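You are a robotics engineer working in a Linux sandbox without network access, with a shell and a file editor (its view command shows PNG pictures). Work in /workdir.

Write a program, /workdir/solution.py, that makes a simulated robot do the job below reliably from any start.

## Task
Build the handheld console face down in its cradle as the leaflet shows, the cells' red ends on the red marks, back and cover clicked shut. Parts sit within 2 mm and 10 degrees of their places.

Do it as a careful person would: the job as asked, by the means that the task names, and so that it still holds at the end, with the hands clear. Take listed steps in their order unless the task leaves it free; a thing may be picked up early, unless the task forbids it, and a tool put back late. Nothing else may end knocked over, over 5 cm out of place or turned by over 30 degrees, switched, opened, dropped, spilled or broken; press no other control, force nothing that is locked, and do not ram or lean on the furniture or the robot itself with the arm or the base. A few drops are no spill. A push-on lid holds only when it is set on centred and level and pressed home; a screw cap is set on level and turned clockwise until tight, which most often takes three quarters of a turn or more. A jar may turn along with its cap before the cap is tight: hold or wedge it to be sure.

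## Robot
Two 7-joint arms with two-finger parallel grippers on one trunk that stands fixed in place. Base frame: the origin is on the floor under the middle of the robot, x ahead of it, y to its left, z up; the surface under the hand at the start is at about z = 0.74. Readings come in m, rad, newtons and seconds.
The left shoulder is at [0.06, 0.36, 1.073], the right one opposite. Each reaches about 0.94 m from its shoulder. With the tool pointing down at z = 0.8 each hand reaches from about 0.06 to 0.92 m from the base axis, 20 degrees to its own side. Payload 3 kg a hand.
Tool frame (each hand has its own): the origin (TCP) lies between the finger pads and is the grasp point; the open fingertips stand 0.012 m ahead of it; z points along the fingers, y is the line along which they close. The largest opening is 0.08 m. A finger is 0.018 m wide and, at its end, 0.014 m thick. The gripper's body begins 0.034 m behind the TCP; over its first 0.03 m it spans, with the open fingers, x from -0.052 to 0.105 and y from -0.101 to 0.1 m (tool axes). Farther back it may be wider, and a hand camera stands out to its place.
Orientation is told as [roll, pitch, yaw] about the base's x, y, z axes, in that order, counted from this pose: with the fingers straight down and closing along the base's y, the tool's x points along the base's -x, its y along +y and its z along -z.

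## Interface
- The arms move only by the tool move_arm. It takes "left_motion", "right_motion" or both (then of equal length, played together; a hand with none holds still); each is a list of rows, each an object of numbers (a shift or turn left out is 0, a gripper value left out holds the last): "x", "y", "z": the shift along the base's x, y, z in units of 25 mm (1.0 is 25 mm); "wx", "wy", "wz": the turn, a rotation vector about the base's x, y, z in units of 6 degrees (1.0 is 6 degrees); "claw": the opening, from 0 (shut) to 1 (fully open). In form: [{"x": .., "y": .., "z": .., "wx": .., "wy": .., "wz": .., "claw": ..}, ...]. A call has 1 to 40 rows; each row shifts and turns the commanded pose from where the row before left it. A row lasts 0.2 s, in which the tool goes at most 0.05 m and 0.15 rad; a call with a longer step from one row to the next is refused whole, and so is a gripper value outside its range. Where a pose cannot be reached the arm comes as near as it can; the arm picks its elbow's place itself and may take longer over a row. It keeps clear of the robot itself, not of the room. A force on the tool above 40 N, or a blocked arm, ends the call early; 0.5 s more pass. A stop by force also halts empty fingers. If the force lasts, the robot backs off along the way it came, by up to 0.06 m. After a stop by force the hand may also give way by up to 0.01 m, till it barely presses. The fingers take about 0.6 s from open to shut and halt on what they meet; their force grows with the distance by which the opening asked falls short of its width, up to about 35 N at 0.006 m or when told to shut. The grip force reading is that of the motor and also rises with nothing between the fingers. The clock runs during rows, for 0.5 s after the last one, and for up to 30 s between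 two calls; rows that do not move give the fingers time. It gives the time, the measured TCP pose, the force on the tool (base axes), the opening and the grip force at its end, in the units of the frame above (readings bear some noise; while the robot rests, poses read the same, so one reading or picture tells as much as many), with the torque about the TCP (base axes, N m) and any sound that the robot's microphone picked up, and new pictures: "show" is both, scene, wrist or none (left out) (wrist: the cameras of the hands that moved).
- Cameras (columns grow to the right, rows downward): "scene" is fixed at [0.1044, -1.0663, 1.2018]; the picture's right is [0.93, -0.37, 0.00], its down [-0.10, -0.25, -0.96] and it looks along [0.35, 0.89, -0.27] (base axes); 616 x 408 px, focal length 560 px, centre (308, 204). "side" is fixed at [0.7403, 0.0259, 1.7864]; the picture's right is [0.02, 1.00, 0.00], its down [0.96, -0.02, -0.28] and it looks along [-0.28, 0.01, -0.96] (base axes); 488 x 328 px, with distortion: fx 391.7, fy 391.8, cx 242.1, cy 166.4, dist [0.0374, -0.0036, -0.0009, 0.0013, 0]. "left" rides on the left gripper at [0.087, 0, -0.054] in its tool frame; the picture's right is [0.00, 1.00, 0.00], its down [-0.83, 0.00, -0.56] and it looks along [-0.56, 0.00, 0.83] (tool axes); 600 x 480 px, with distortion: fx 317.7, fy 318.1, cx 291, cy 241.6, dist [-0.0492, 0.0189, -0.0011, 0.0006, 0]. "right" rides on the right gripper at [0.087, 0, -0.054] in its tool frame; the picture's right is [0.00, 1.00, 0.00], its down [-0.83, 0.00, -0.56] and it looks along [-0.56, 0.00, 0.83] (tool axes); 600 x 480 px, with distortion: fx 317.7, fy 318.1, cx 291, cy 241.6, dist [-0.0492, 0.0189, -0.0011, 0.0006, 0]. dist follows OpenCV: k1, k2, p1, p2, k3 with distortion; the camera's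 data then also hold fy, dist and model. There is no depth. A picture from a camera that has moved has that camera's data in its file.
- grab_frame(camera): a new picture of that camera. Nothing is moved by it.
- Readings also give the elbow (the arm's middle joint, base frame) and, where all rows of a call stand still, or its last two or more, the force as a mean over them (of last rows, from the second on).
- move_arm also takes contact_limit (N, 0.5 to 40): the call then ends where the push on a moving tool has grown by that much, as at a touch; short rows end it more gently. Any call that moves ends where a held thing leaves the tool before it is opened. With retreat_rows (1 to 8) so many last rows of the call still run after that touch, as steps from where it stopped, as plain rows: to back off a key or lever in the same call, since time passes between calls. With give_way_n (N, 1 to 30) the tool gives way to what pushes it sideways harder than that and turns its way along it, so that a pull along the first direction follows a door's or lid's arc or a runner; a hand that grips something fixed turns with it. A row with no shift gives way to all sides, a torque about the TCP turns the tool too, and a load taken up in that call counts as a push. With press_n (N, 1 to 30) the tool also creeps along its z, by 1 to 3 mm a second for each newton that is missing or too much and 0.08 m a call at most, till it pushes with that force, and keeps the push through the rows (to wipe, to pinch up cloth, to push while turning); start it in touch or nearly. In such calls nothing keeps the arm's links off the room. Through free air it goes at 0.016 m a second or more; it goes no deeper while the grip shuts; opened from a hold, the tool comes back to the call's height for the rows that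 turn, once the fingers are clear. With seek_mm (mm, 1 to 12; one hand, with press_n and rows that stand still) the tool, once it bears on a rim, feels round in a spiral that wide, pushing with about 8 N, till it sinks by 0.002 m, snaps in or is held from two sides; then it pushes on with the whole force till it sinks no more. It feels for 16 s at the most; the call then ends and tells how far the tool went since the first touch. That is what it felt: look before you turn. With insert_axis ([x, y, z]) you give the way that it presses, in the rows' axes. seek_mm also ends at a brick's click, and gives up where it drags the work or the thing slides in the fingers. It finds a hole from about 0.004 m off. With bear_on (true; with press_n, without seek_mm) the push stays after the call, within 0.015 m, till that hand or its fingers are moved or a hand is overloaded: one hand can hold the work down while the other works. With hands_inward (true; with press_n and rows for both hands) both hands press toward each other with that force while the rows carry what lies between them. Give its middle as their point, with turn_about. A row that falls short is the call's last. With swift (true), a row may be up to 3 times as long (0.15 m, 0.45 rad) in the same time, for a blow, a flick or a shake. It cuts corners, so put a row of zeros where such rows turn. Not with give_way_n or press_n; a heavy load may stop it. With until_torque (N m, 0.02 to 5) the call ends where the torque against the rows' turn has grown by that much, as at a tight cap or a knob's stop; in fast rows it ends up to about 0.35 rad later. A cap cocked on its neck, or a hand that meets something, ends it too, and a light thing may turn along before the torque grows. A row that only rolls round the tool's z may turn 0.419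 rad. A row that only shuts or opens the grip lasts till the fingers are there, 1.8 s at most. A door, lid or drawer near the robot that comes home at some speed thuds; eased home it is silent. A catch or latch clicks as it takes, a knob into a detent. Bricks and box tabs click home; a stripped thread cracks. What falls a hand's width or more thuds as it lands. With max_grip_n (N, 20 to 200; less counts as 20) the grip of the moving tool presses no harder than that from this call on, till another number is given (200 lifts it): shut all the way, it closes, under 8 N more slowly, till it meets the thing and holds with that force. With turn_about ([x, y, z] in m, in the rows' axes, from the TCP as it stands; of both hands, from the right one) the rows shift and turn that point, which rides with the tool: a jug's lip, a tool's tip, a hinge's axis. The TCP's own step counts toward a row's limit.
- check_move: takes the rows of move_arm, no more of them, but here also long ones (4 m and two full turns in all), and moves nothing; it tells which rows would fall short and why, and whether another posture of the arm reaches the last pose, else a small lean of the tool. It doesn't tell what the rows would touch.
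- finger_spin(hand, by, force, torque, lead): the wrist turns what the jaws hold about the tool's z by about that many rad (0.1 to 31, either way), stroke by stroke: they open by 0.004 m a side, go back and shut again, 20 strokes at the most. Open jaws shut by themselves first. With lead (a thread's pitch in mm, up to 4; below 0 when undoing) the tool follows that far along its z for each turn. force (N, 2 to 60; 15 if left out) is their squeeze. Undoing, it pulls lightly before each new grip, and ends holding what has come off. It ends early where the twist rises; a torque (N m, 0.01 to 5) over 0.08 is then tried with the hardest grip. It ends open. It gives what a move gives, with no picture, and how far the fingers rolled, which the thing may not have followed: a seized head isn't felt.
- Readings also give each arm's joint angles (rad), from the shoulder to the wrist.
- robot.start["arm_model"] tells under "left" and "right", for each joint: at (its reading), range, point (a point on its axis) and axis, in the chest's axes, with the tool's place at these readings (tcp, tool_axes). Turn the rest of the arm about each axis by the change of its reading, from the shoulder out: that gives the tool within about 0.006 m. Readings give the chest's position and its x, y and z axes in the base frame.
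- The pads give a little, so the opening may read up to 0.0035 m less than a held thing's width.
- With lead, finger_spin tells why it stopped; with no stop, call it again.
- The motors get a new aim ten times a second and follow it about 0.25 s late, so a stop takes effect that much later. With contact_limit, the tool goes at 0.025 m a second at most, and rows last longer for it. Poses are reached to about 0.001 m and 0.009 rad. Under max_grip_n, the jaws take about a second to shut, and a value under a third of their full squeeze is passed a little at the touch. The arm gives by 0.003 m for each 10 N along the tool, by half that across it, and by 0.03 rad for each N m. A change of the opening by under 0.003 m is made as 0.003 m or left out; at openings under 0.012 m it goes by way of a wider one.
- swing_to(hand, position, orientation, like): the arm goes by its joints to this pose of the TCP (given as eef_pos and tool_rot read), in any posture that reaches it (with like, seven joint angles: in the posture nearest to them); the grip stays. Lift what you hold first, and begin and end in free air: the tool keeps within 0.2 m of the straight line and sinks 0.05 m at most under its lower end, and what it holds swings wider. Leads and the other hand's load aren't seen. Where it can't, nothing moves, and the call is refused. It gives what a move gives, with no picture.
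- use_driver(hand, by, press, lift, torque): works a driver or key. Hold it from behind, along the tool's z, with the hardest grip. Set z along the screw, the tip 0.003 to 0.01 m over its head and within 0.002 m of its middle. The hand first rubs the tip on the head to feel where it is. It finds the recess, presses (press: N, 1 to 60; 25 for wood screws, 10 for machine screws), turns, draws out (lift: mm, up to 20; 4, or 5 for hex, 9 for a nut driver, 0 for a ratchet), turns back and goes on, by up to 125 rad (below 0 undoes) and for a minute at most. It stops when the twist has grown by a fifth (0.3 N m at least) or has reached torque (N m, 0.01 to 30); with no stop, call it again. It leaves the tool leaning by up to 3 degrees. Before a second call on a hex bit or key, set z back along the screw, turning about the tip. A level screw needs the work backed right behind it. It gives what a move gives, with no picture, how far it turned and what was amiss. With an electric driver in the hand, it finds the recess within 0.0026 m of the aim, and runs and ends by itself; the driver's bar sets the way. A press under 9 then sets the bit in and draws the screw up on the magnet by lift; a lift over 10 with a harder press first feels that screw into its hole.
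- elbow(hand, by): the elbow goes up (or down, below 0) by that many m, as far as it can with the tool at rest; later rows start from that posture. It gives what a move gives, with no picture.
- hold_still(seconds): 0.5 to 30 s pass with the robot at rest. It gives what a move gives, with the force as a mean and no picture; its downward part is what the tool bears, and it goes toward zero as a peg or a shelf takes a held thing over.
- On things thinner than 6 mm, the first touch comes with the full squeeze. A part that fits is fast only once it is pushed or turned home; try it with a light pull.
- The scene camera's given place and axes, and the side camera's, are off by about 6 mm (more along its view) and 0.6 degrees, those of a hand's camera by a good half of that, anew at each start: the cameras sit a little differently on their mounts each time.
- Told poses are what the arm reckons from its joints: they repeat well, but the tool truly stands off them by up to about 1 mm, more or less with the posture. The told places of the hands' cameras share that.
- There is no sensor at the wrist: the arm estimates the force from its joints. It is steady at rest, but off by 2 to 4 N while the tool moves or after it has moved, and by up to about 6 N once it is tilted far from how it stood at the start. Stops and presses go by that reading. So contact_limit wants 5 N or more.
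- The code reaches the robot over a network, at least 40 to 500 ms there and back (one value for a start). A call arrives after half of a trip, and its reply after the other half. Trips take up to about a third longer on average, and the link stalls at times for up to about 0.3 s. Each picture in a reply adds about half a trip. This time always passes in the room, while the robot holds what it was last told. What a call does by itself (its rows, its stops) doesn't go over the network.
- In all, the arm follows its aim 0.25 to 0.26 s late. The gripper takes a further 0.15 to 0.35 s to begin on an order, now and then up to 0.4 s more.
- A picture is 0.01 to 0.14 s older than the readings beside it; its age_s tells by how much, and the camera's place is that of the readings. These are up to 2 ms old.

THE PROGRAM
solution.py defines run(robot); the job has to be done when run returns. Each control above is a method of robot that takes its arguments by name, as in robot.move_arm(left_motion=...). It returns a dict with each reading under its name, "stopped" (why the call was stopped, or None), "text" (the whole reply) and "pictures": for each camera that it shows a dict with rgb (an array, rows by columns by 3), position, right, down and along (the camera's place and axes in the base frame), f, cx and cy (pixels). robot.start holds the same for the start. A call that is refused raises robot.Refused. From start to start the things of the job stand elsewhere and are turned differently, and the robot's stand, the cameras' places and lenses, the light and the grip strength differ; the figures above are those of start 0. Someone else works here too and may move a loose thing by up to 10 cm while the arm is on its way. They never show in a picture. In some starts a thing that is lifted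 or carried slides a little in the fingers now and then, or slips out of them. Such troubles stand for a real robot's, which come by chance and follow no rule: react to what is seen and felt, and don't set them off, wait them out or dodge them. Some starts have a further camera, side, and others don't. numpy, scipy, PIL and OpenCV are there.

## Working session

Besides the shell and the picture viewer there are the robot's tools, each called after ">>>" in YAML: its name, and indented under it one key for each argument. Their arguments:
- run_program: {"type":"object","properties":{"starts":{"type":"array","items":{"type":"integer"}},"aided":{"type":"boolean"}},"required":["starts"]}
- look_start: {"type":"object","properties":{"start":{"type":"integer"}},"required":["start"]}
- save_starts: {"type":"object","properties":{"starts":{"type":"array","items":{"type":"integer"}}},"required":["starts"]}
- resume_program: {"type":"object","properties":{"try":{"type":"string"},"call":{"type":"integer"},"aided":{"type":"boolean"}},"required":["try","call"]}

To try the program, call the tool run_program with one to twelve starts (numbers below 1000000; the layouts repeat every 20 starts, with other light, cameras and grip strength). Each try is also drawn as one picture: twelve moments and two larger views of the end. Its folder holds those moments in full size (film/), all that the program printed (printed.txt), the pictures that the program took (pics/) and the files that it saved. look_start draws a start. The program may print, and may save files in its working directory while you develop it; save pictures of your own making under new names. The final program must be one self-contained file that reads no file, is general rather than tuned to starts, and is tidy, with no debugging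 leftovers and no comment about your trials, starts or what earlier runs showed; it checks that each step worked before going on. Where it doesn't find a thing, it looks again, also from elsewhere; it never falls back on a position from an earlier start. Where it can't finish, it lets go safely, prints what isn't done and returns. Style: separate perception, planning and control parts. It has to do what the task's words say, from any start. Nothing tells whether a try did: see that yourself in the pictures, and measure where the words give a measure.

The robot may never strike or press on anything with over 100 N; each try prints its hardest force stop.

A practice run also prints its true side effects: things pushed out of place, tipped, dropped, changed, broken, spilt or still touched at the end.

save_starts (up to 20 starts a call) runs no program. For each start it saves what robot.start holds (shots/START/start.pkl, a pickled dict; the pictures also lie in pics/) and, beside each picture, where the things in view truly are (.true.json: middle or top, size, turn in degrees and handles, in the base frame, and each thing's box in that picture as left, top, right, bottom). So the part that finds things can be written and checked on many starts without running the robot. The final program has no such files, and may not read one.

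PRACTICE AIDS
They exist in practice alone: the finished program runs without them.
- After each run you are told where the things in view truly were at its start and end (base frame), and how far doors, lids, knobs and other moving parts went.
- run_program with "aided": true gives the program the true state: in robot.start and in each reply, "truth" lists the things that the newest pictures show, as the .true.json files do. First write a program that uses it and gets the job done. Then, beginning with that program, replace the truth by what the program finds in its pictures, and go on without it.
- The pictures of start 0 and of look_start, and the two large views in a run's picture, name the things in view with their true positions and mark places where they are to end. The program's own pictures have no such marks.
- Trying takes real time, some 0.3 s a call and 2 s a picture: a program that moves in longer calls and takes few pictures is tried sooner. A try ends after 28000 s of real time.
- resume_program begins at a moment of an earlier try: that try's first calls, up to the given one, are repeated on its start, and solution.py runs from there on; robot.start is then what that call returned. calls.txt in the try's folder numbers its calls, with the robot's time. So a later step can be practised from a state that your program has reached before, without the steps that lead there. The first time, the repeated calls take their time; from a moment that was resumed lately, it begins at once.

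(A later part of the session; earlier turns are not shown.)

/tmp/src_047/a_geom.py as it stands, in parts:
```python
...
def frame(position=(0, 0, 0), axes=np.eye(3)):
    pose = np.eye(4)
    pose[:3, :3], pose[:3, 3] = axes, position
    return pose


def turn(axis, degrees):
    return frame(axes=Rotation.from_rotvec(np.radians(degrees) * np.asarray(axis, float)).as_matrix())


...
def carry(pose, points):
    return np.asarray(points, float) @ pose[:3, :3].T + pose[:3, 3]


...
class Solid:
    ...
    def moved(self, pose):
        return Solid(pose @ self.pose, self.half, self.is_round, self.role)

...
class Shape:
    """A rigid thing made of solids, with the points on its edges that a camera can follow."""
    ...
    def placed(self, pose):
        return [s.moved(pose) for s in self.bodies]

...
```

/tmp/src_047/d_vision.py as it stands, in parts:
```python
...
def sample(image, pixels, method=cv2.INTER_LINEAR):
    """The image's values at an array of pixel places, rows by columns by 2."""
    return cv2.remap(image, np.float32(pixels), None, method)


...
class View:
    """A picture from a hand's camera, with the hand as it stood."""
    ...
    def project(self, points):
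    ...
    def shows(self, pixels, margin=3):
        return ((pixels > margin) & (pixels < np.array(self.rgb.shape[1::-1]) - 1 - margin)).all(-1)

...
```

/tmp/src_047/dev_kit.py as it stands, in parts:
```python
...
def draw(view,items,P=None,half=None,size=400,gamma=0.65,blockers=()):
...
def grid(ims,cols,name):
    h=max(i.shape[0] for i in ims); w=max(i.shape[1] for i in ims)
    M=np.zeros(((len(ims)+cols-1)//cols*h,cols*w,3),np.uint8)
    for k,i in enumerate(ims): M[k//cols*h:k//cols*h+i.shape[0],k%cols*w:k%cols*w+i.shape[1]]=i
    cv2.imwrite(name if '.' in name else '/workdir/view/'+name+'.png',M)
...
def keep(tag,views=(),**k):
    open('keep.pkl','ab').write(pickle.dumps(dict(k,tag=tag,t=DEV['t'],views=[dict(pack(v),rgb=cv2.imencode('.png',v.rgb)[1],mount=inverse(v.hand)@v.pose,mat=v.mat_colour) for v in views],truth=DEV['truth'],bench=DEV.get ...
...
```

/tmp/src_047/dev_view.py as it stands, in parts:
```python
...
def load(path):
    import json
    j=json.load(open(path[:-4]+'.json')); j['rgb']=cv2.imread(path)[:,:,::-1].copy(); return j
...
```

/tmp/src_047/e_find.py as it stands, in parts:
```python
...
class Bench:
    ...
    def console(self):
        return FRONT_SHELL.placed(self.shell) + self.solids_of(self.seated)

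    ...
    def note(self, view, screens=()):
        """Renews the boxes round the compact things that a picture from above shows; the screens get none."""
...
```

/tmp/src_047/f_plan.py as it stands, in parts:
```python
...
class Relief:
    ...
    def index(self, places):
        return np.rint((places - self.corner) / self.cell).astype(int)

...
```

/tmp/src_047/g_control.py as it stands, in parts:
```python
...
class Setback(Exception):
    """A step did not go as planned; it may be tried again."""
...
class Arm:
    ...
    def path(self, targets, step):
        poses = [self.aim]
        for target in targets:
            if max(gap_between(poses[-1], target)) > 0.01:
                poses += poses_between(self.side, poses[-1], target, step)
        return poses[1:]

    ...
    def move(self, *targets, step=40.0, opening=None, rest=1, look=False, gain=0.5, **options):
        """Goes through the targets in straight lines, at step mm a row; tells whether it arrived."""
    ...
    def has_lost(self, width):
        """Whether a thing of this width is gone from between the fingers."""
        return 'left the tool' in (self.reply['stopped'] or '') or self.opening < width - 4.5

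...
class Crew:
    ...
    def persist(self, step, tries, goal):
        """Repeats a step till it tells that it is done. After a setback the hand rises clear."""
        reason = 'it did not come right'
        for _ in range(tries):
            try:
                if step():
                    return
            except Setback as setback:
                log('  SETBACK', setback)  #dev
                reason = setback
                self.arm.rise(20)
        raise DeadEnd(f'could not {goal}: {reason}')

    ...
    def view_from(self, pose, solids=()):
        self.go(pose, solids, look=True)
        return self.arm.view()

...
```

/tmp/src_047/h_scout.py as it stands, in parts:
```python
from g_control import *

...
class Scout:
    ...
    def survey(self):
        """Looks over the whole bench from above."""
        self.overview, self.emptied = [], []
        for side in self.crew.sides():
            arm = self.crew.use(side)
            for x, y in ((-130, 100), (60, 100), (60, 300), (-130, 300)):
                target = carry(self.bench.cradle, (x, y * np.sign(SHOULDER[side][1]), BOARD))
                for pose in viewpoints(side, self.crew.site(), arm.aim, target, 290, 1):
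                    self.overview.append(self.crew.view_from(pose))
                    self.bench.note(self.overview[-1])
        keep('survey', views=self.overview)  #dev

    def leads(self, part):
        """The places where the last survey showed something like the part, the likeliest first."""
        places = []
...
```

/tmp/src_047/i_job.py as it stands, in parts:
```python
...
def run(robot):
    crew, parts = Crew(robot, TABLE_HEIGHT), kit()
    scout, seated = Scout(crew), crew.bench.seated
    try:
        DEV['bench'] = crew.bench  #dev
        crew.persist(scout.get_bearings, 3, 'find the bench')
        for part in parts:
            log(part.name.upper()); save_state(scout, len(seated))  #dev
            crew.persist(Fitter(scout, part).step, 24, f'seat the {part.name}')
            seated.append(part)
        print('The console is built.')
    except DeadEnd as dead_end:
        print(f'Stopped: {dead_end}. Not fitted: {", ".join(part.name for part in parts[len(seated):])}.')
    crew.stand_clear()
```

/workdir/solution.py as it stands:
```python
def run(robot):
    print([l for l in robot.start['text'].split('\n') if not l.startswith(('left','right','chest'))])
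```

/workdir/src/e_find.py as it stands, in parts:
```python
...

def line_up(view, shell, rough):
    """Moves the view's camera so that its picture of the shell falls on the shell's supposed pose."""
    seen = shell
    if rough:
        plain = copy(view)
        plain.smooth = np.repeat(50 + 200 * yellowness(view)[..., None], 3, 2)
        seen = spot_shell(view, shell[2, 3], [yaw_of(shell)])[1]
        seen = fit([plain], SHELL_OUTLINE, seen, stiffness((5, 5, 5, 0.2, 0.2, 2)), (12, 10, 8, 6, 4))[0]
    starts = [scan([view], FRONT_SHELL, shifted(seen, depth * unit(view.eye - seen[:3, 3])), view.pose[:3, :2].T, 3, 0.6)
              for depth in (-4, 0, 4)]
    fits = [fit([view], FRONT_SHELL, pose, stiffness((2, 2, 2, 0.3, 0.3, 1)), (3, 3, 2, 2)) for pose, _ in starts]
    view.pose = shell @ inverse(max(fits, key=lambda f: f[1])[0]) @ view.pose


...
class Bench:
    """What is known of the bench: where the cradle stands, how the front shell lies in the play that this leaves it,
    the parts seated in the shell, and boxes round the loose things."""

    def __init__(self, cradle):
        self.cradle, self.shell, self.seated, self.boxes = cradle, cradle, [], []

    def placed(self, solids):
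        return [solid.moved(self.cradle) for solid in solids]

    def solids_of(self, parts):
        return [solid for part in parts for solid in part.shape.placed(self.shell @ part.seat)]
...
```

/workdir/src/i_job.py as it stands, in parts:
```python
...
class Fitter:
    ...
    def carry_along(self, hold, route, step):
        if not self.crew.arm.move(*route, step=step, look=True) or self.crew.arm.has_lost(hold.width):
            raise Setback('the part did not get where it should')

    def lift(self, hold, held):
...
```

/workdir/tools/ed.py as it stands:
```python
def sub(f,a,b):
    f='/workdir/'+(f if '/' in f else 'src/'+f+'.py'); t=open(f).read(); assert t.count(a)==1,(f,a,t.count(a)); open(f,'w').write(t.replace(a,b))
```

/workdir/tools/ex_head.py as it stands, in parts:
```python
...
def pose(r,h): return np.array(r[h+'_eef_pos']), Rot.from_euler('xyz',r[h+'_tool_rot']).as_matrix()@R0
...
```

View /workdir/runs/052_start121/film.png

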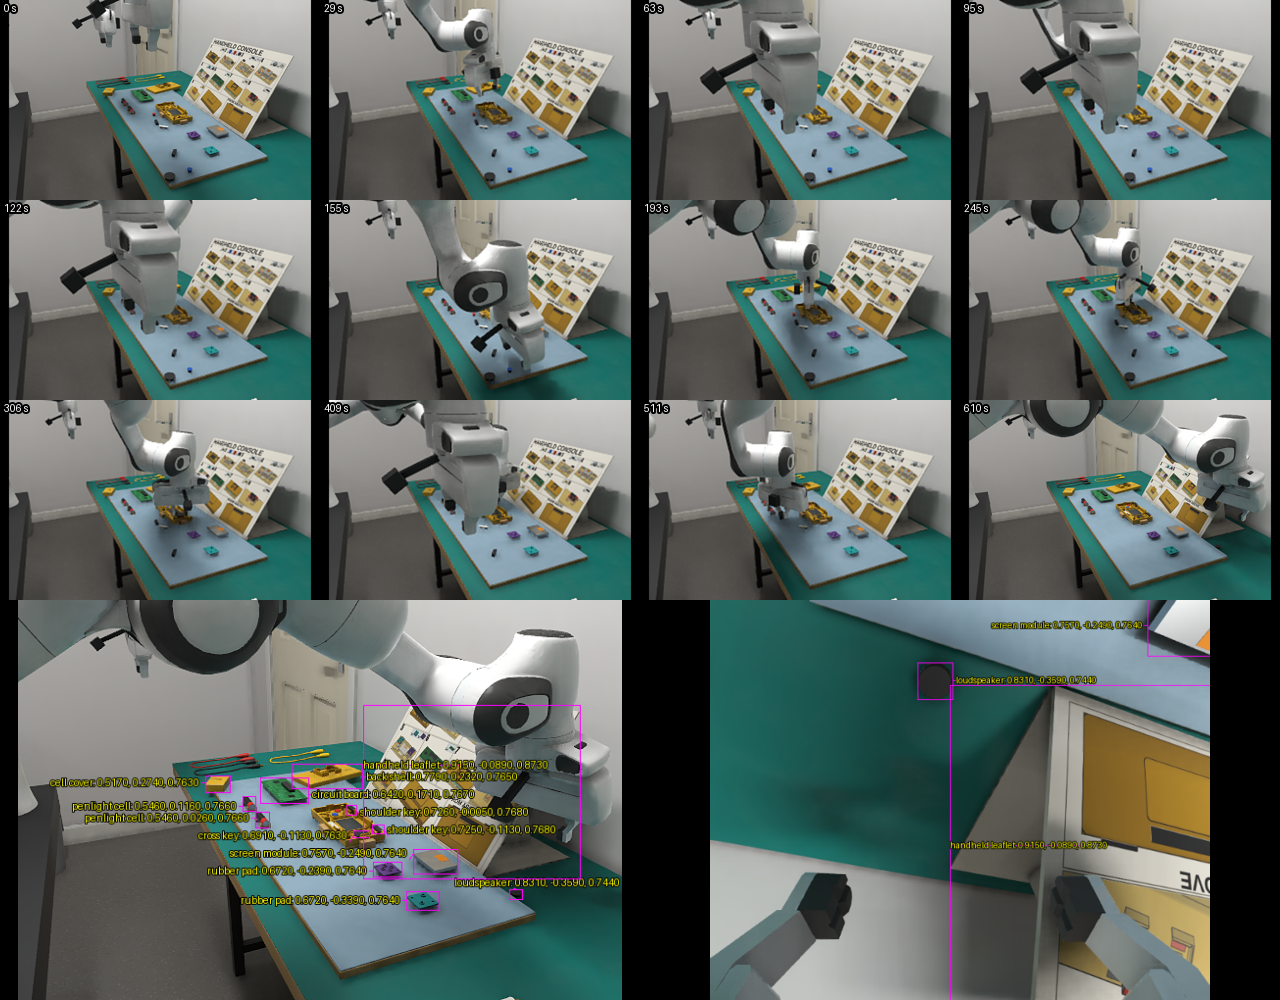

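```bash
cd /workdir; for n in 286 289 290 292; do cat runs/048_start121/pics/${n}_right.json | cut -c1-150; echo; done; ls runs/052_start121 runs/052_start121/film runs/052_start121/pics | head -40; grep -n "LOUDSP" -A14 runs/049_start121/log.txt | cut -c1-200 | head -40
```

```text
{"position": [0.7575, -0.387, 0.8341], "right": [-0.34, 0.9404, -0.0015], "down": [0.6967, 0.253, 0.6713], "along": [0.6316, 0.2272, -0.7412], "f": 31

{"position": [0.5663, -0.1196, 0.9319], "right": [-0.6444, 0.7647, -0.0048], "down": [0.7647, 0.6444, 0.0047], "along": [0.0067, -0.0006, -1.0], "f": 

{"position": [0.7772, -0.3632, 0.8881], "right": [-0.2742, 0.9616, -0.0135], "down": [0.6887, 0.2061, 0.6952], "along": [0.6713, 0.1813, -0.7187], "f"

{"position": [0.832, -0.3586, 0.9132], "right": [0.9841, -0.1775, -0.0004], "down": [-0.1775, -0.9842, 0.0024], "along": [-0.0008, -0.0024, -1.0], "f"

runs/052_start121:
calls.txt
film
film.png
pics
printed.txt
solution.py

runs/052_start121/film:
00_0s.png
01_29s.png
02_63s.png
03_95s.png
04_122s.png
05_155s.png
06_193s.png
07_245s.png
08_306s.png
09_409s.png
10_511s.png
11_610s.png

runs/052_start121/pics:
291_right.json
291_right.png
115: 591.2 LOUDSPEAKER
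116- 605.4   seen right [ 143.5 -299.1  -12.7] tilt 180 doubt 0.15 sup 0.56 worth 2.68 n3 TRUE [-0.2 -1.  -0.5] tilt 180
117- 605.4   plan restage right w 18 open 27 lean 12>48 yaw 15>120 drop 0.2 tcp [  0.1  -0.5 -10.4]  
118- 618.3    SHORT right [ 881.2 -345.8  846.5] [ 0.61 -1.23  5.22  0.37 -0.29  0.12] -31 [0.014, 1.086, -0.01, 0.998, 0.093, 0.852, -0.311]
119- 619.8    SHORT right [ 831.3 -356.4  775.5] [-0.4   1.49 -5.19 -0.3   0.24 -0.39] -30 [0.026, 1.014, -0.035, 1.328, 0.133, 0.606, -0.351]
120- 619.8    refined [-0.21 -0.04  0.01 -0.    0.   -0.  ] 0.49
121- 624.1    settle 0 [ 0.01 -0.17 -0.01] [ 0.07  0.16 -0.04] 0.0 
122- 625.9    gripped 16.6 of 18.0 18.9
123- 627.5    lifted [ 0.    0.15 -0.77 -0.07 -0.52  0.02] 0.52 16.6
124- 637.2    down [0.5  0.87 1.36 0.18 0.14 0.03] [-2.2  1.4  1. ] entry 1.2 drop 1.2
125- 648.7   seen right [-123.3  -55.7    3.3] tilt 115 doubt 0.26 sup 0.47 worth 1.51 n3 TRUE [-0.1 -0.   0.3] tilt 113
126- 648.7   plan restage right w 18 open 27 lean 25>48 yaw 124>135 drop 0.0 tcp [-2.5 -9.5  4.5]  
127- 660.4    refined [-0.03 -0.03  0.02 -0.   -0.   -0.24] 0.54
128- 663.7    settle 0 [0.08 0.18 0.05] [ 0.06  0.04 -0.25] 0.0 
129- 665.5    gripped 16.7 of 18.0 19.3
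```

```bash
cd /workdir; cp /tmp/solution_048.py solution.py; python3 - <<'E'
import glob,json,numpy as np
for s in sorted(int(d.split('/')[-1]) for d in glob.glob('shots/*')):
    T={}
    for f in glob.glob(f'shots/{s}/**/*.true.json',recursive=True):
        j=json.load(open(f)); j=j if isinstance(j,list) else j.get('things',j)
        for t in j: T[t['name']]=t
    if 'handheld leaflet' in T and 'front shell' in T:
        L,S=T['handheld leaflet'],T['front shell']
        print(s,np.round(1000*(np.array(L['centre'])-S['centre'])),L.get('size'),L.get('turn',L.get('yaw')),{k:v for k,v in L.items() if k not in('name','centre','size','box')})
E
```

```text
(no output)
```

View /workdir/runs/052_start121/film/11_610s.png

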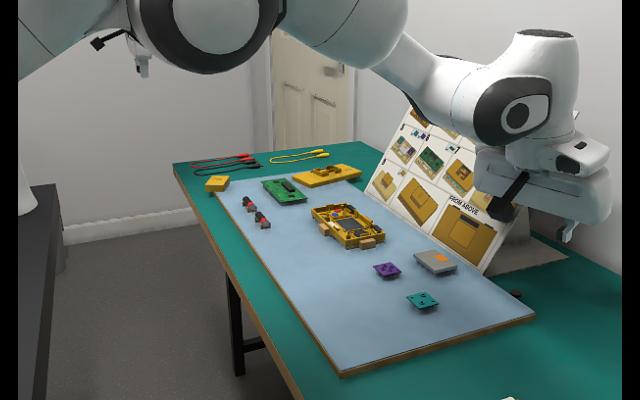

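```bash
cd /workdir; ls shots | tr '\n' ' '; ls shots/3 ; ls pics | head; grep -rl "leaflet" --include=*.json . | head -5
```

```text
0 1 10 11 12 13 14 15 16 17 18 19 2 3 4 5 6 7 8 9 pics
start.pkl
```

```bash
cd /workdir; ls shots/3/pics; python3 - <<'E'
import glob,json,numpy as np,re
f=glob.glob('shots/3/pics/*.true.json')[0]; j=json.load(open(f)); print(type(j), str(j)[:300])
import collections
names=collections.Counter()
for f in glob.glob('shots/*/pics/*.true.json'):
    j=json.load(open(f)); j=j if isinstance(j,list) else j.get('things',j)
    names.update(t['name'] for t in j)
print(names)
E
grep -l leaflet runs/*/keep.pkl | wc -l
```

```text
000_left.json
000_left.png
000_left.true.json
000_right.json
000_right.png
000_right.true.json
000_scene.json
000_scene.png
000_scene.true.json
000_side.json
000_side.png
000_side.true.json
<class 'dict'> {'time_s': 0.0, 'things': [{'name': 'cross key', 'centre': [0.511, 0.033, 0.759], 'size': [0.028, 0.028, 0.01], 'yaw': -160.0, 'tilt': 0, 'foot_top_z': [0.754, 0.764], 'box': [245, 185, 252, 192]}, {'name': 'round key', 'centre': [0.542, -0.067, 0.759], 'size': [0.013, 0.013, 0.01], 'yaw': 14.0, 'ti
Counter({'shoulder key': 160, 'rubber pad': 160, 'penlight cell': 160, 'round key': 156, 'cross key': 80, 'start key strip': 80, 'screen module': 80, 'loudspeaker': 80, 'circuit board': 80, 'back shell': 80, 'cell cover': 80, 'front shell': 44, 'phono plug': 20, 'patch lead': 12, 'handheld project board': 8})
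30
```

```bash
cd /workdir; cat > tools/x1.py <<'E'
import glob,pickle,numpy as np,sys
seen={}
for f in sorted(glob.glob('/workdir/runs/04[3679]*/keep.pkl')):
    s=int(f.split('start')[1].split('/')[0])
    if s%20 in seen: continue
    fh=open(f,'rb')
    while True:
        try: k=pickle.load(fh)
        except EOFError: break
        L=[t for t in k['truth'] if 'leaflet' in t['name']]
        if L and k['bench']:
            c=k['bench'][3][:3,3]; seen[s%20]=1
            print(s%20,s,(1000*np.array(L[0]['centre'])-c).round(),L[0]['size'],L[0]['yaw'],L[0].get('tilt'),L[0].get('foot_top_z')); break
E
python3 tools/x1.py | sort -n
```

```text
1 121 [226. -26. 113.] [0.42, 0.193, 0.265] -91.0 0 [0.74, 1.005]
2 102 [226.   0. 113.] [0.42, 0.193, 0.265] -90.0 0 [0.74, 1.005]
10 90 [236. -35. 113.] [0.42, 0.193, 0.265] -90.0 0 [0.74, 1.005]
11 91 [232. -16. 113.] [0.42, 0.193, 0.265] -91.0 0 [0.74, 1.005]
```

```bash
cd /workdir; cat tools/lib.py | head -40; cat > tools/x2.py <<'E'
import sys,glob,pickle; sys.path.insert(0,'/workdir/src')
from dev_kit import *
def survey_of(d):
    fh=open(d+'/keep.pkl','rb')
    while True:
        k=pickle.load(fh)
        if k['tag']=='survey':
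            return k,[View(dict(v,rgb=cv2.imdecode(v['rgb'],1)),v['hand'],v['opening'],v['mount'],v['mat']) for v in k['views']]
if __name__=='__main__':
    k,views=survey_of(glob.glob('/workdir/runs/'+sys.argv[1])[0]); c=k['bench'][3]
    face=Shape([box((0,3),210,(0,307)).moved(frame((124,0,TABLE))@turn(EY,30.3))],4)
    grid([draw(v,[(face,c)],size=450) for v in views],4,'sv')
E
python3 tools/x2.py 049_start121
```

```text
import sys,glob,pickle,time
sys.path.insert(0,'/workdir/src')
from dev_kit import *
ST=[6,18,21,22,23,27,28,29,31,32,33,34,35,37]
KINDS=('round key','cross key','shoulder key','start key strip','loudspeaker','screen module','rubber pad','circuit board','back shell','penlight cell','cell cover')
def load(s):
    D=pickle.load(open(sorted(glob.glob(f'/workdir/runs/*_start{s}/data.pkl'))[-1],'rb'))
    D['close']=[c for c in D['close'] if c['thing']['name'] in KINDS]
    return D
KIND={'blue key':'round key','red key':'round key','cross key':'cross key','left shoulder key':'shoulder key','start key strip':'start key strip','loudspeaker':'loudspeaker','screen':'screen module','teal pad':'rubber pad','purple pad':'rubber pad','circuit board':'circuit board','back shell':'back shell','near cell':'penlight cell','cover':'cell cover'}
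KIT={p.name:p for p in kit()}
def cal(): return pickle.load(open('/workdir/data/cal.pkl','rb'))
def spots_of(v,part,S,_=None): return Bench(S).spots(v,part)
def screens(S): return None
```

View /workdir/view/sv.png

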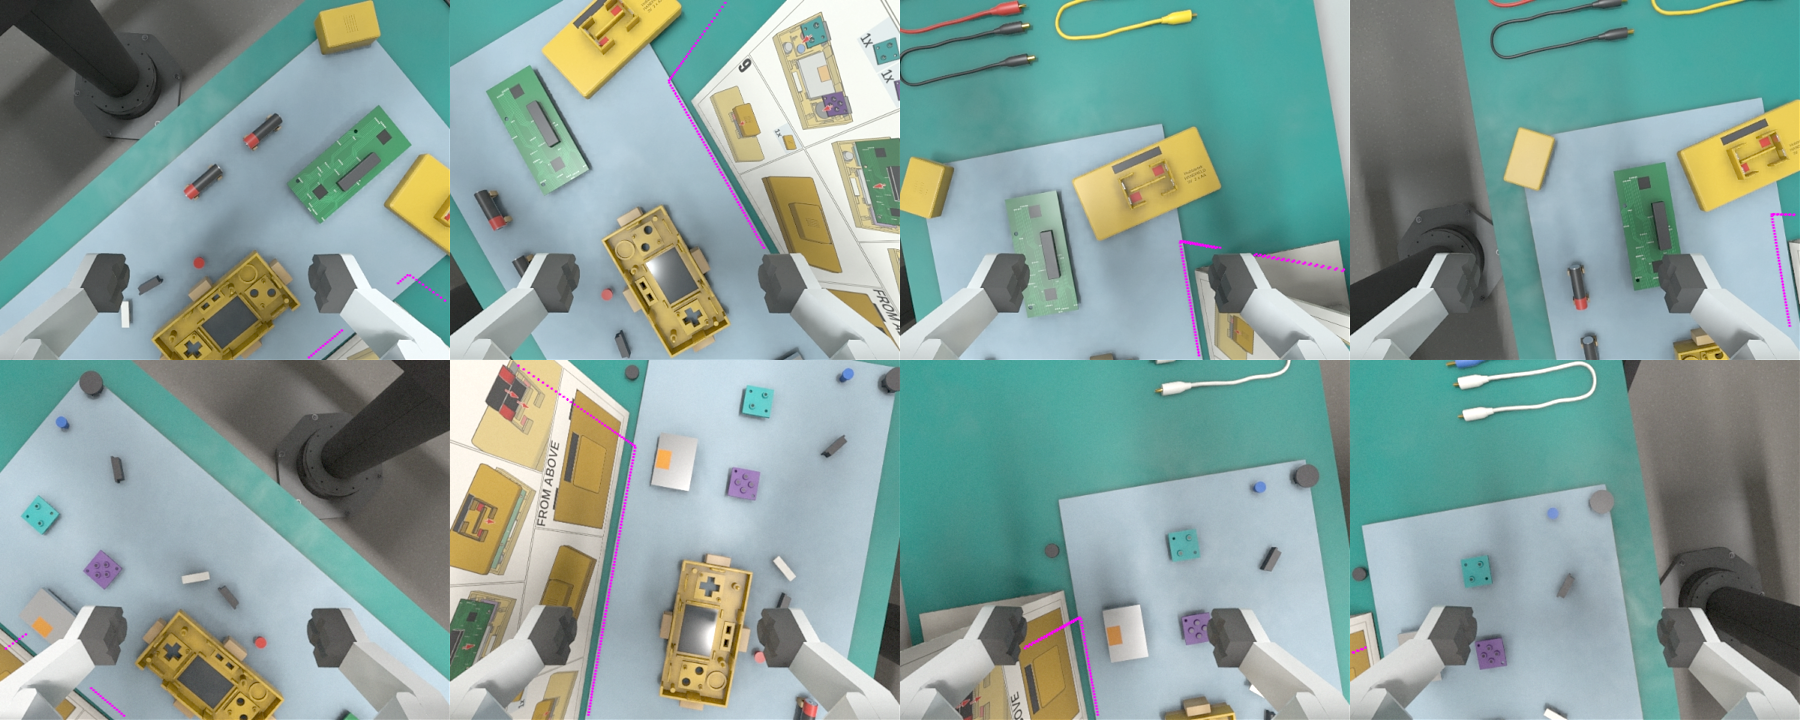

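```bash
cd /workdir/tools; grep -n "LEAFLET\|FIXTURES" ../src/*.py | cut -c1-200; cat > x3.py <<'E'
from x2 import *
FOOT=frame((124, 0, TABLE)) @ turn(EY, 30.3)
def span(views,cradle):
    ys=np.arange(-270,271,2)
    places=carry(cradle@FOOT,[[(9,y,h) for y in ys] for h in range(20,140,10)])
    table=False
    for view in views:
        pixels=view.project(places)
        table=table|view.shows(pixels)&(sample(view.labels,pixels,cv2.INTER_NEAREST)==COLOURS.index('table'))
    costs=np.convolve(table.mean(0),np.ones(211),'valid')
    m=ys[105:-105][costs<costs.min()+1]
    return m.min(),m.max(),costs.min().round(1),costs.max().round(1)
R={}
for d in sorted(glob.glob('/workdir/runs/04[679]*')):
    s=int(d.split('start')[1]); k,views=survey_of(d); R.setdefault(s%20,[]).append(tuple(map(float,span(views,k['bench'][3]))))
for l in sorted(R): print(l,R[l])
E
OMP_NUM_THREADS=1 python3 x3.py
```

```text
../src/b_models.py:12:LEAFLET = box((0, 200), 210, (0, 330)).moved(frame((124, 0, TABLE)) @ turn(EY, 30.3))
../src/b_models.py:16:FIXTURES = [box(1500, 1500, (TABLE - 20, TABLE)), PROJECT_BOARD, LEAFLET] + CRADLE
../src/e_find.py:98:        return self.placed(FIXTURES) + self.console()
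../src/e_find.py:149:        return view.covered(view.fingers + self.placed([LEAFLET, BEYOND_TABLE]) + screens, 1.5, self.cradle[2, 3] + TABLE)
../src/f_plan.py:380:    solids = bench.boxes + bench.console_screens() + bench.placed([LEAFLET])
0 [(-8.0, -2.0, 0.0, 31.0)]
1 [(-40.0, -38.0, 0.0, 46.4), (-40.0, -36.0, 0.0, 45.6)]
2 [(-4.0, 4.0, 0.0, 25.9)]
3 [(-12.0, -10.0, 0.0, 31.5)]
4 [(-4.0, 4.0, 0.0, 28.6)]
5 [(30.0, 32.0, 0.0, 44.8)]
6 [(-4.0, 6.0, 0.0, 27.9)]
7 [(-6.0, -2.0, 2.0, 30.8)]
8 [(-4.0, 6.0, 0.0, 25.7)]
9 [(-4.0, 4.0, 0.0, 28.0), (-4.0, 4.0, 0.0, 28.2)]
10 [(-36.0, -30.0, 0.3, 42.1), (-38.0, -32.0, 0.5, 41.1)]
11 [(-20.0, -14.0, 0.0, 29.8), (-22.0, -16.0, 0.0, 28.5)]
12 [(-4.0, 4.0, 0.0, 27.8), (-4.0, 4.0, 0.0, 27.6), (-4.0, 4.0, 0.0, 26.0)]
13 [(-6.0, 4.0, 0.0, 27.3), (-4.0, 6.0, 0.0, 25.6), (-4.0, 4.0, 0.0, 26.0)]
14 [(-4.0, 6.0, 0.0, 28.1), (-4.0, 6.0, 0.0, 28.1), (-6.0, 8.0, 0.0, 27.9)]
15 [(46.0, 48.0, 0.0, 52.8), (44.0, 46.0, 1.0, 51.8), (46.0, 48.0, 0.6, 53.4)]
16 [(-4.0, 6.0, 0.0, 25.2), (-6.0, 4.0, 0.0, 24.2), (-4.0, 4.0, 0.0, 25.6)]
17 [(12.0, 16.0, 0.0, 32.8), (14.0, 18.0, 0.0, 34.5)]
18 [(-6.0, 4.0, 0.0, 28.1)]
19 [(-4.0, 4.0, 0.0, 28.1), (-4.0, 2.0, 0.0, 28.3)]
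```

```bash
cd /workdir/tools; cat > x4.py <<'E'
from ed import sub
sub('b_models',"""LEAFLET = box((0, 200), 210, (0, 330)).moved(frame((124, 0, TABLE)) @ turn(EY, 30.3))
""","""LEAFLET_FOOT, LEAFLET_HALF, LEAFLET_PLAY = frame((124, 0, TABLE)) @ turn(EY, 30.3), 210, 80
""")
sub('b_models',"""FIXTURES = [box(1500, 1500, (TABLE - 20, TABLE)), PROJECT_BOARD, LEAFLET] + CRADLE
""","""FIXTURES = [box(1500, 1500, (TABLE - 20, TABLE)), PROJECT_BOARD] + CRADLE


def leaflet_room(least, most):
    \"\"\"The room that the leaflet and its stand may take, if their middle is between two places along y.\"\"\"
    return box((0, 200), (least - LEAFLET_HALF - 3, most + LEAFLET_HALF + 3), (0, 330)).moved(LEAFLET_FOOT)
""")
sub('e_find',"self.placed(FIXTURES) + self.console()","self.placed(FIXTURES + [self.leaflet]) + self.console()")
sub('e_find',"self.placed([LEAFLET, BEYOND_TABLE])","self.placed([self.leaflet, BEYOND_TABLE])")
sub('f_plan',"bench.placed([LEAFLET])","bench.placed([bench.leaflet])")
sub('e_find',"""    \"\"\"What is known of the bench: where the cradle stands, how the front shell lies in the play that this leaves it,
    the parts seated in the shell, and boxes round the loose things.\"\"\"
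""","""    \"\"\"What is known of the bench: where the cradle stands, how the front shell lies in the play that this leaves it,
    the parts seated in the shell, and boxes round the leaflet and the loose things.\"\"\"
""")
sub('e_find',"""        self.cradle, self.shell, self.seated, self.boxes = cradle, cradle, [], []
""","""        self.cradle, self.shell, self.seated, self.boxes = cradle, cradle, [], []
        self.leaflet = leaflet_room(-LEAFLET_PLAY, LEAFLET_PLAY)
""")
sub('e_find',"""def line_up(view, shell, rough):""","""def find_leaflet(views, cradle):
    \"\"\"The room of the leaflet: the stretch behind the board through which the pictures show least of the table.\"\"\"
    ys = np.arange(-LEAFLET_HALF - LEAFLET_PLAY, LEAFLET_HALF + LEAFLET_PLAY + 1)
    face = carry(cradle @ LEAFLET_FOOT, [[(9, y, z) for y in ys] for z in range(20, 140, 10)])
    see_through = np.zeros(face.shape[:2], bool)
    for view in views:
        pixels = view.project(face)
        see_through |= view.shows(pixels) & (sample(view.labels, pixels, cv2.INTER_NEAREST) == COLOURS.index('table'))
    gaps = np.convolve(see_through.mean(0), np.ones(2 * LEAFLET_HALF + 1), 'valid')
    middles = ys[LEAFLET_HALF:-LEAFLET_HALF][gaps < gaps.min() + 2]
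    return leaflet_room(middles.min(), middles.max())


def line_up(view, shell, rough):""")
sub('h_scout',"""                    self.overview.append(self.crew.view_from(pose))
                    self.bench.note(self.overview[-1])
""","""                    self.overview.append(self.crew.view_from(pose))
        self.bench.leaflet = find_leaflet(self.overview, self.bench.cradle)
        log('  leaflet', self.bench.leaflet.pose[1, 3], self.bench.leaflet.half[1])  #dev
        for view in self.overview:
            self.bench.note(view)
""")
sub('g_control',"""                reason = setback
""","""                print(f'Trying to {goal}: {setback}.')
                reason = setback
""")
sub('i_job',"""        if not self.crew.arm.move(*route, step=step, look=True) or self.crew.arm.has_lost(hold.width):
            raise Setback('the part did not get where it should')
""","""        arrived = self.crew.arm.move(*route, step=step, look=True)
        if self.crew.arm.has_lost(hold.width):
            raise Setback('the part slipped out of the fingers')
        if not arrived:
            raise Setback('the part did not get where it should')
""")
E
PYTHONPATH=. python3 x4.py; cd ..; grep -n "def persist" -A16 src/g_control.py; grep -n "def survey" -A18 src/h_scout.py; cat exp/j1.py; grep -n "def let_go" -B3 -A8 src/g_control.py
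```

```text
167:    def persist(self, step, tries, goal):
168-        """Repeats a step till it tells that it is done. After a setback the hand rises clear."""
169-        reason = 'it did not come right'
170-        for _ in range(tries):
171-            try:
172-                if step():
173-                    return
174-            except Setback as setback:
175-                log('  SETBACK', setback)  #dev
176-                print(f'Trying to {goal}: {setback}.')
177-                reason = setback
178-                self.arm.rise(20)
179-        raise DeadEnd(f'could not {goal}: {reason}')
180-
181-    def park(self):
182-        pose = hand_pose((*PARKING[self.arm.side], self.bench.cradle[2, 3] + 240))
183-        self.travel(pose)
88:    def survey(self):
89-        """Looks over the whole bench from above."""
90-        self.overview, self.emptied = [], []
91-        for side in self.crew.sides():
92-            arm = self.crew.use(side)
93-            for x, y in ((-130, 100), (60, 100), (60, 300), (-130, 300)):
94-                target = carry(self.bench.cradle, (x, y * np.sign(SHOULDER[side][1]), BOARD))
95-                for pose in viewpoints(side, self.crew.site(), arm.aim, target, 290, 1):
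96-                    self.overview.append(self.crew.view_from(pose))
97-        self.bench.leaflet = find_leaflet(self.overview, self.bench.cradle)
98-        log('  leaflet', self.bench.leaflet.pose[1, 3], self.bench.leaflet.half[1])  #dev
99-        for view in self.overview:
100-            self.bench.note(view)
101-        keep('survey', views=self.overview)  #dev
102-
103-    def leads(self, part):
104-        """The places where the last survey showed something like the part, the likeliest first."""
105-        places = []
106-        for spot in sorted(sum((self.bench.spots(view, part) for view in self.overview), []), key=lambda s: s.doubt):
def save_state(sc,k):
    pickle.dump(dict(k=k,t=DEV['t'],arms={s:(a.mount,a.offset,a.mat_colour,a.easy_posture) for s,a in sc.crew.arms.items()},side=sc.crew.arm.side,shell=sc.bench.shell,cradle=sc.bench.cradle,boxes=[(x.pose,x.half) for x in sc.bench.boxes],
        emptied=sc.emptied,overview=[dict(pack(v),rgb=cv2.imencode('.png',v.rgb)[1],mount=inverse(v.hand)@v.pose,mat=v.mat_colour) for v in sc.overview]),open('state%d.pkl'%k,'wb'))
def load_state(sc,f,parts):
    D=pickle.load(open(f,'rb'))
    for s,(m,o,c,*e) in D['arms'].items():
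        a=sc.crew.arms[s]; a.mount,a.mat_colour=m,c; a.correct(o); a.easy_posture=e[0] if e else dict(left=[0.14,-0.164,0.099,2.197,0.017,1.107,0.23],right=[0.365,-0.089,0.091,2.36,0.01,0.869,0.447])[s]
    sc.crew.arm=sc.crew.arms[D['side']]; sc.bench.shell=D['shell']; sc.bench.cradle=D.get('cradle',D['shell']); sc.bench.boxes=[Solid(p,h) for p,h in D['boxes']]; sc.bench.seated+=parts[:D['k']]; sc.emptied=D['emptied']
    sc.overview=[unpack(dict(v,rgb=cv2.imdecode(v['rgb'],1)),v['mount'],v['mat']) for v in D['overview']]
real_run=run
def run(robot):
    import traceback
    try:
        if not RESUME: real_run(robot)
        else:
            crew=Crew(robot,TABLE_HEIGHT); sc=Scout(crew); bench=DEV['bench']=crew.bench; parts=kit(); load_state(sc,RESUME,parts)
            for k in range(len(bench.seated),UPTO):
                log(parts[k].name.upper()); save_state(sc,k)
                crew.persist(Fitter(sc,parts[k]).step,24,'seat'); bench.seated.append(parts[k])
            crew.stand_clear()
    except Exception: log(traceback.format_exc()); print('CRASH',traceback.format_exc()[-300:])
    dump(); print(len(DEV['bench'].seated),'parts, t',DEV['t'],'setbacks',sum('SETBACK' in l for l in DEV['log']))
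138-    def grip(self, opening, look=False, **options):
139-        return self.play([{'claw': min(1.0, opening / FULL_OPENING)}, {}, {}], look, **options)
140-
141:    def let_go(self, opening):
142-        """Opens the fingers and rises; fingers that have come to rest round something else are freed of that first."""
143-        self.grip(opening)
144-        if self.opening > opening + 1.5:
145-            self.grip(self.opening + 5)
146-        self.rise(20)
147-
148-
149-class Crew:
```

```bash
cd /workdir; sed -i "s/    sc.overview=\[unpack\(.*\)$/    sc.overview=[unpack\1; sc.bench.leaflet=find_leaflet(sc.overview,sc.bench.cradle)/" exp/j1.py; grep -n "find_leaflet" exp/j1.py | cut -c1-60; sed -i "s/\.step, 24,/.step, 30,/" src/i_job.py; bash tools/mk.sh; cd tools; cat > x3.py <<'E'
from x2 import *
import time
for d in sorted(glob.glob('/workdir/runs/049*'))[:8]:
    k,views=survey_of(d); [v.labels for v in views]; t=time.time(); L=find_leaflet(views,k['bench'][3]); print(d[-3:],L.pose[1,3],L.half[1],round(time.time()-t,2))
L=find_leaflet([],k['bench'][3]); print(L.pose[1,3],L.half[1])
E
OMP_NUM_THREADS=1 python3 x3.py
```

```text
9:    sc.overview=[unpack(dict(v,rgb=cv2.imdecode(v['rgb'],1
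built 2293 lines
121 -38.0 216.0 0.01
129 -0.5 218.5 0.01
130 -34.5 216.5 0.01
131 -18.5 216.5 0.01
132 0.5 218.5 0.01
133 0.5 218.5 0.01
134 1.5 220.5 0.01
135 47.0 215.0 0.01
0.0 293.0
```

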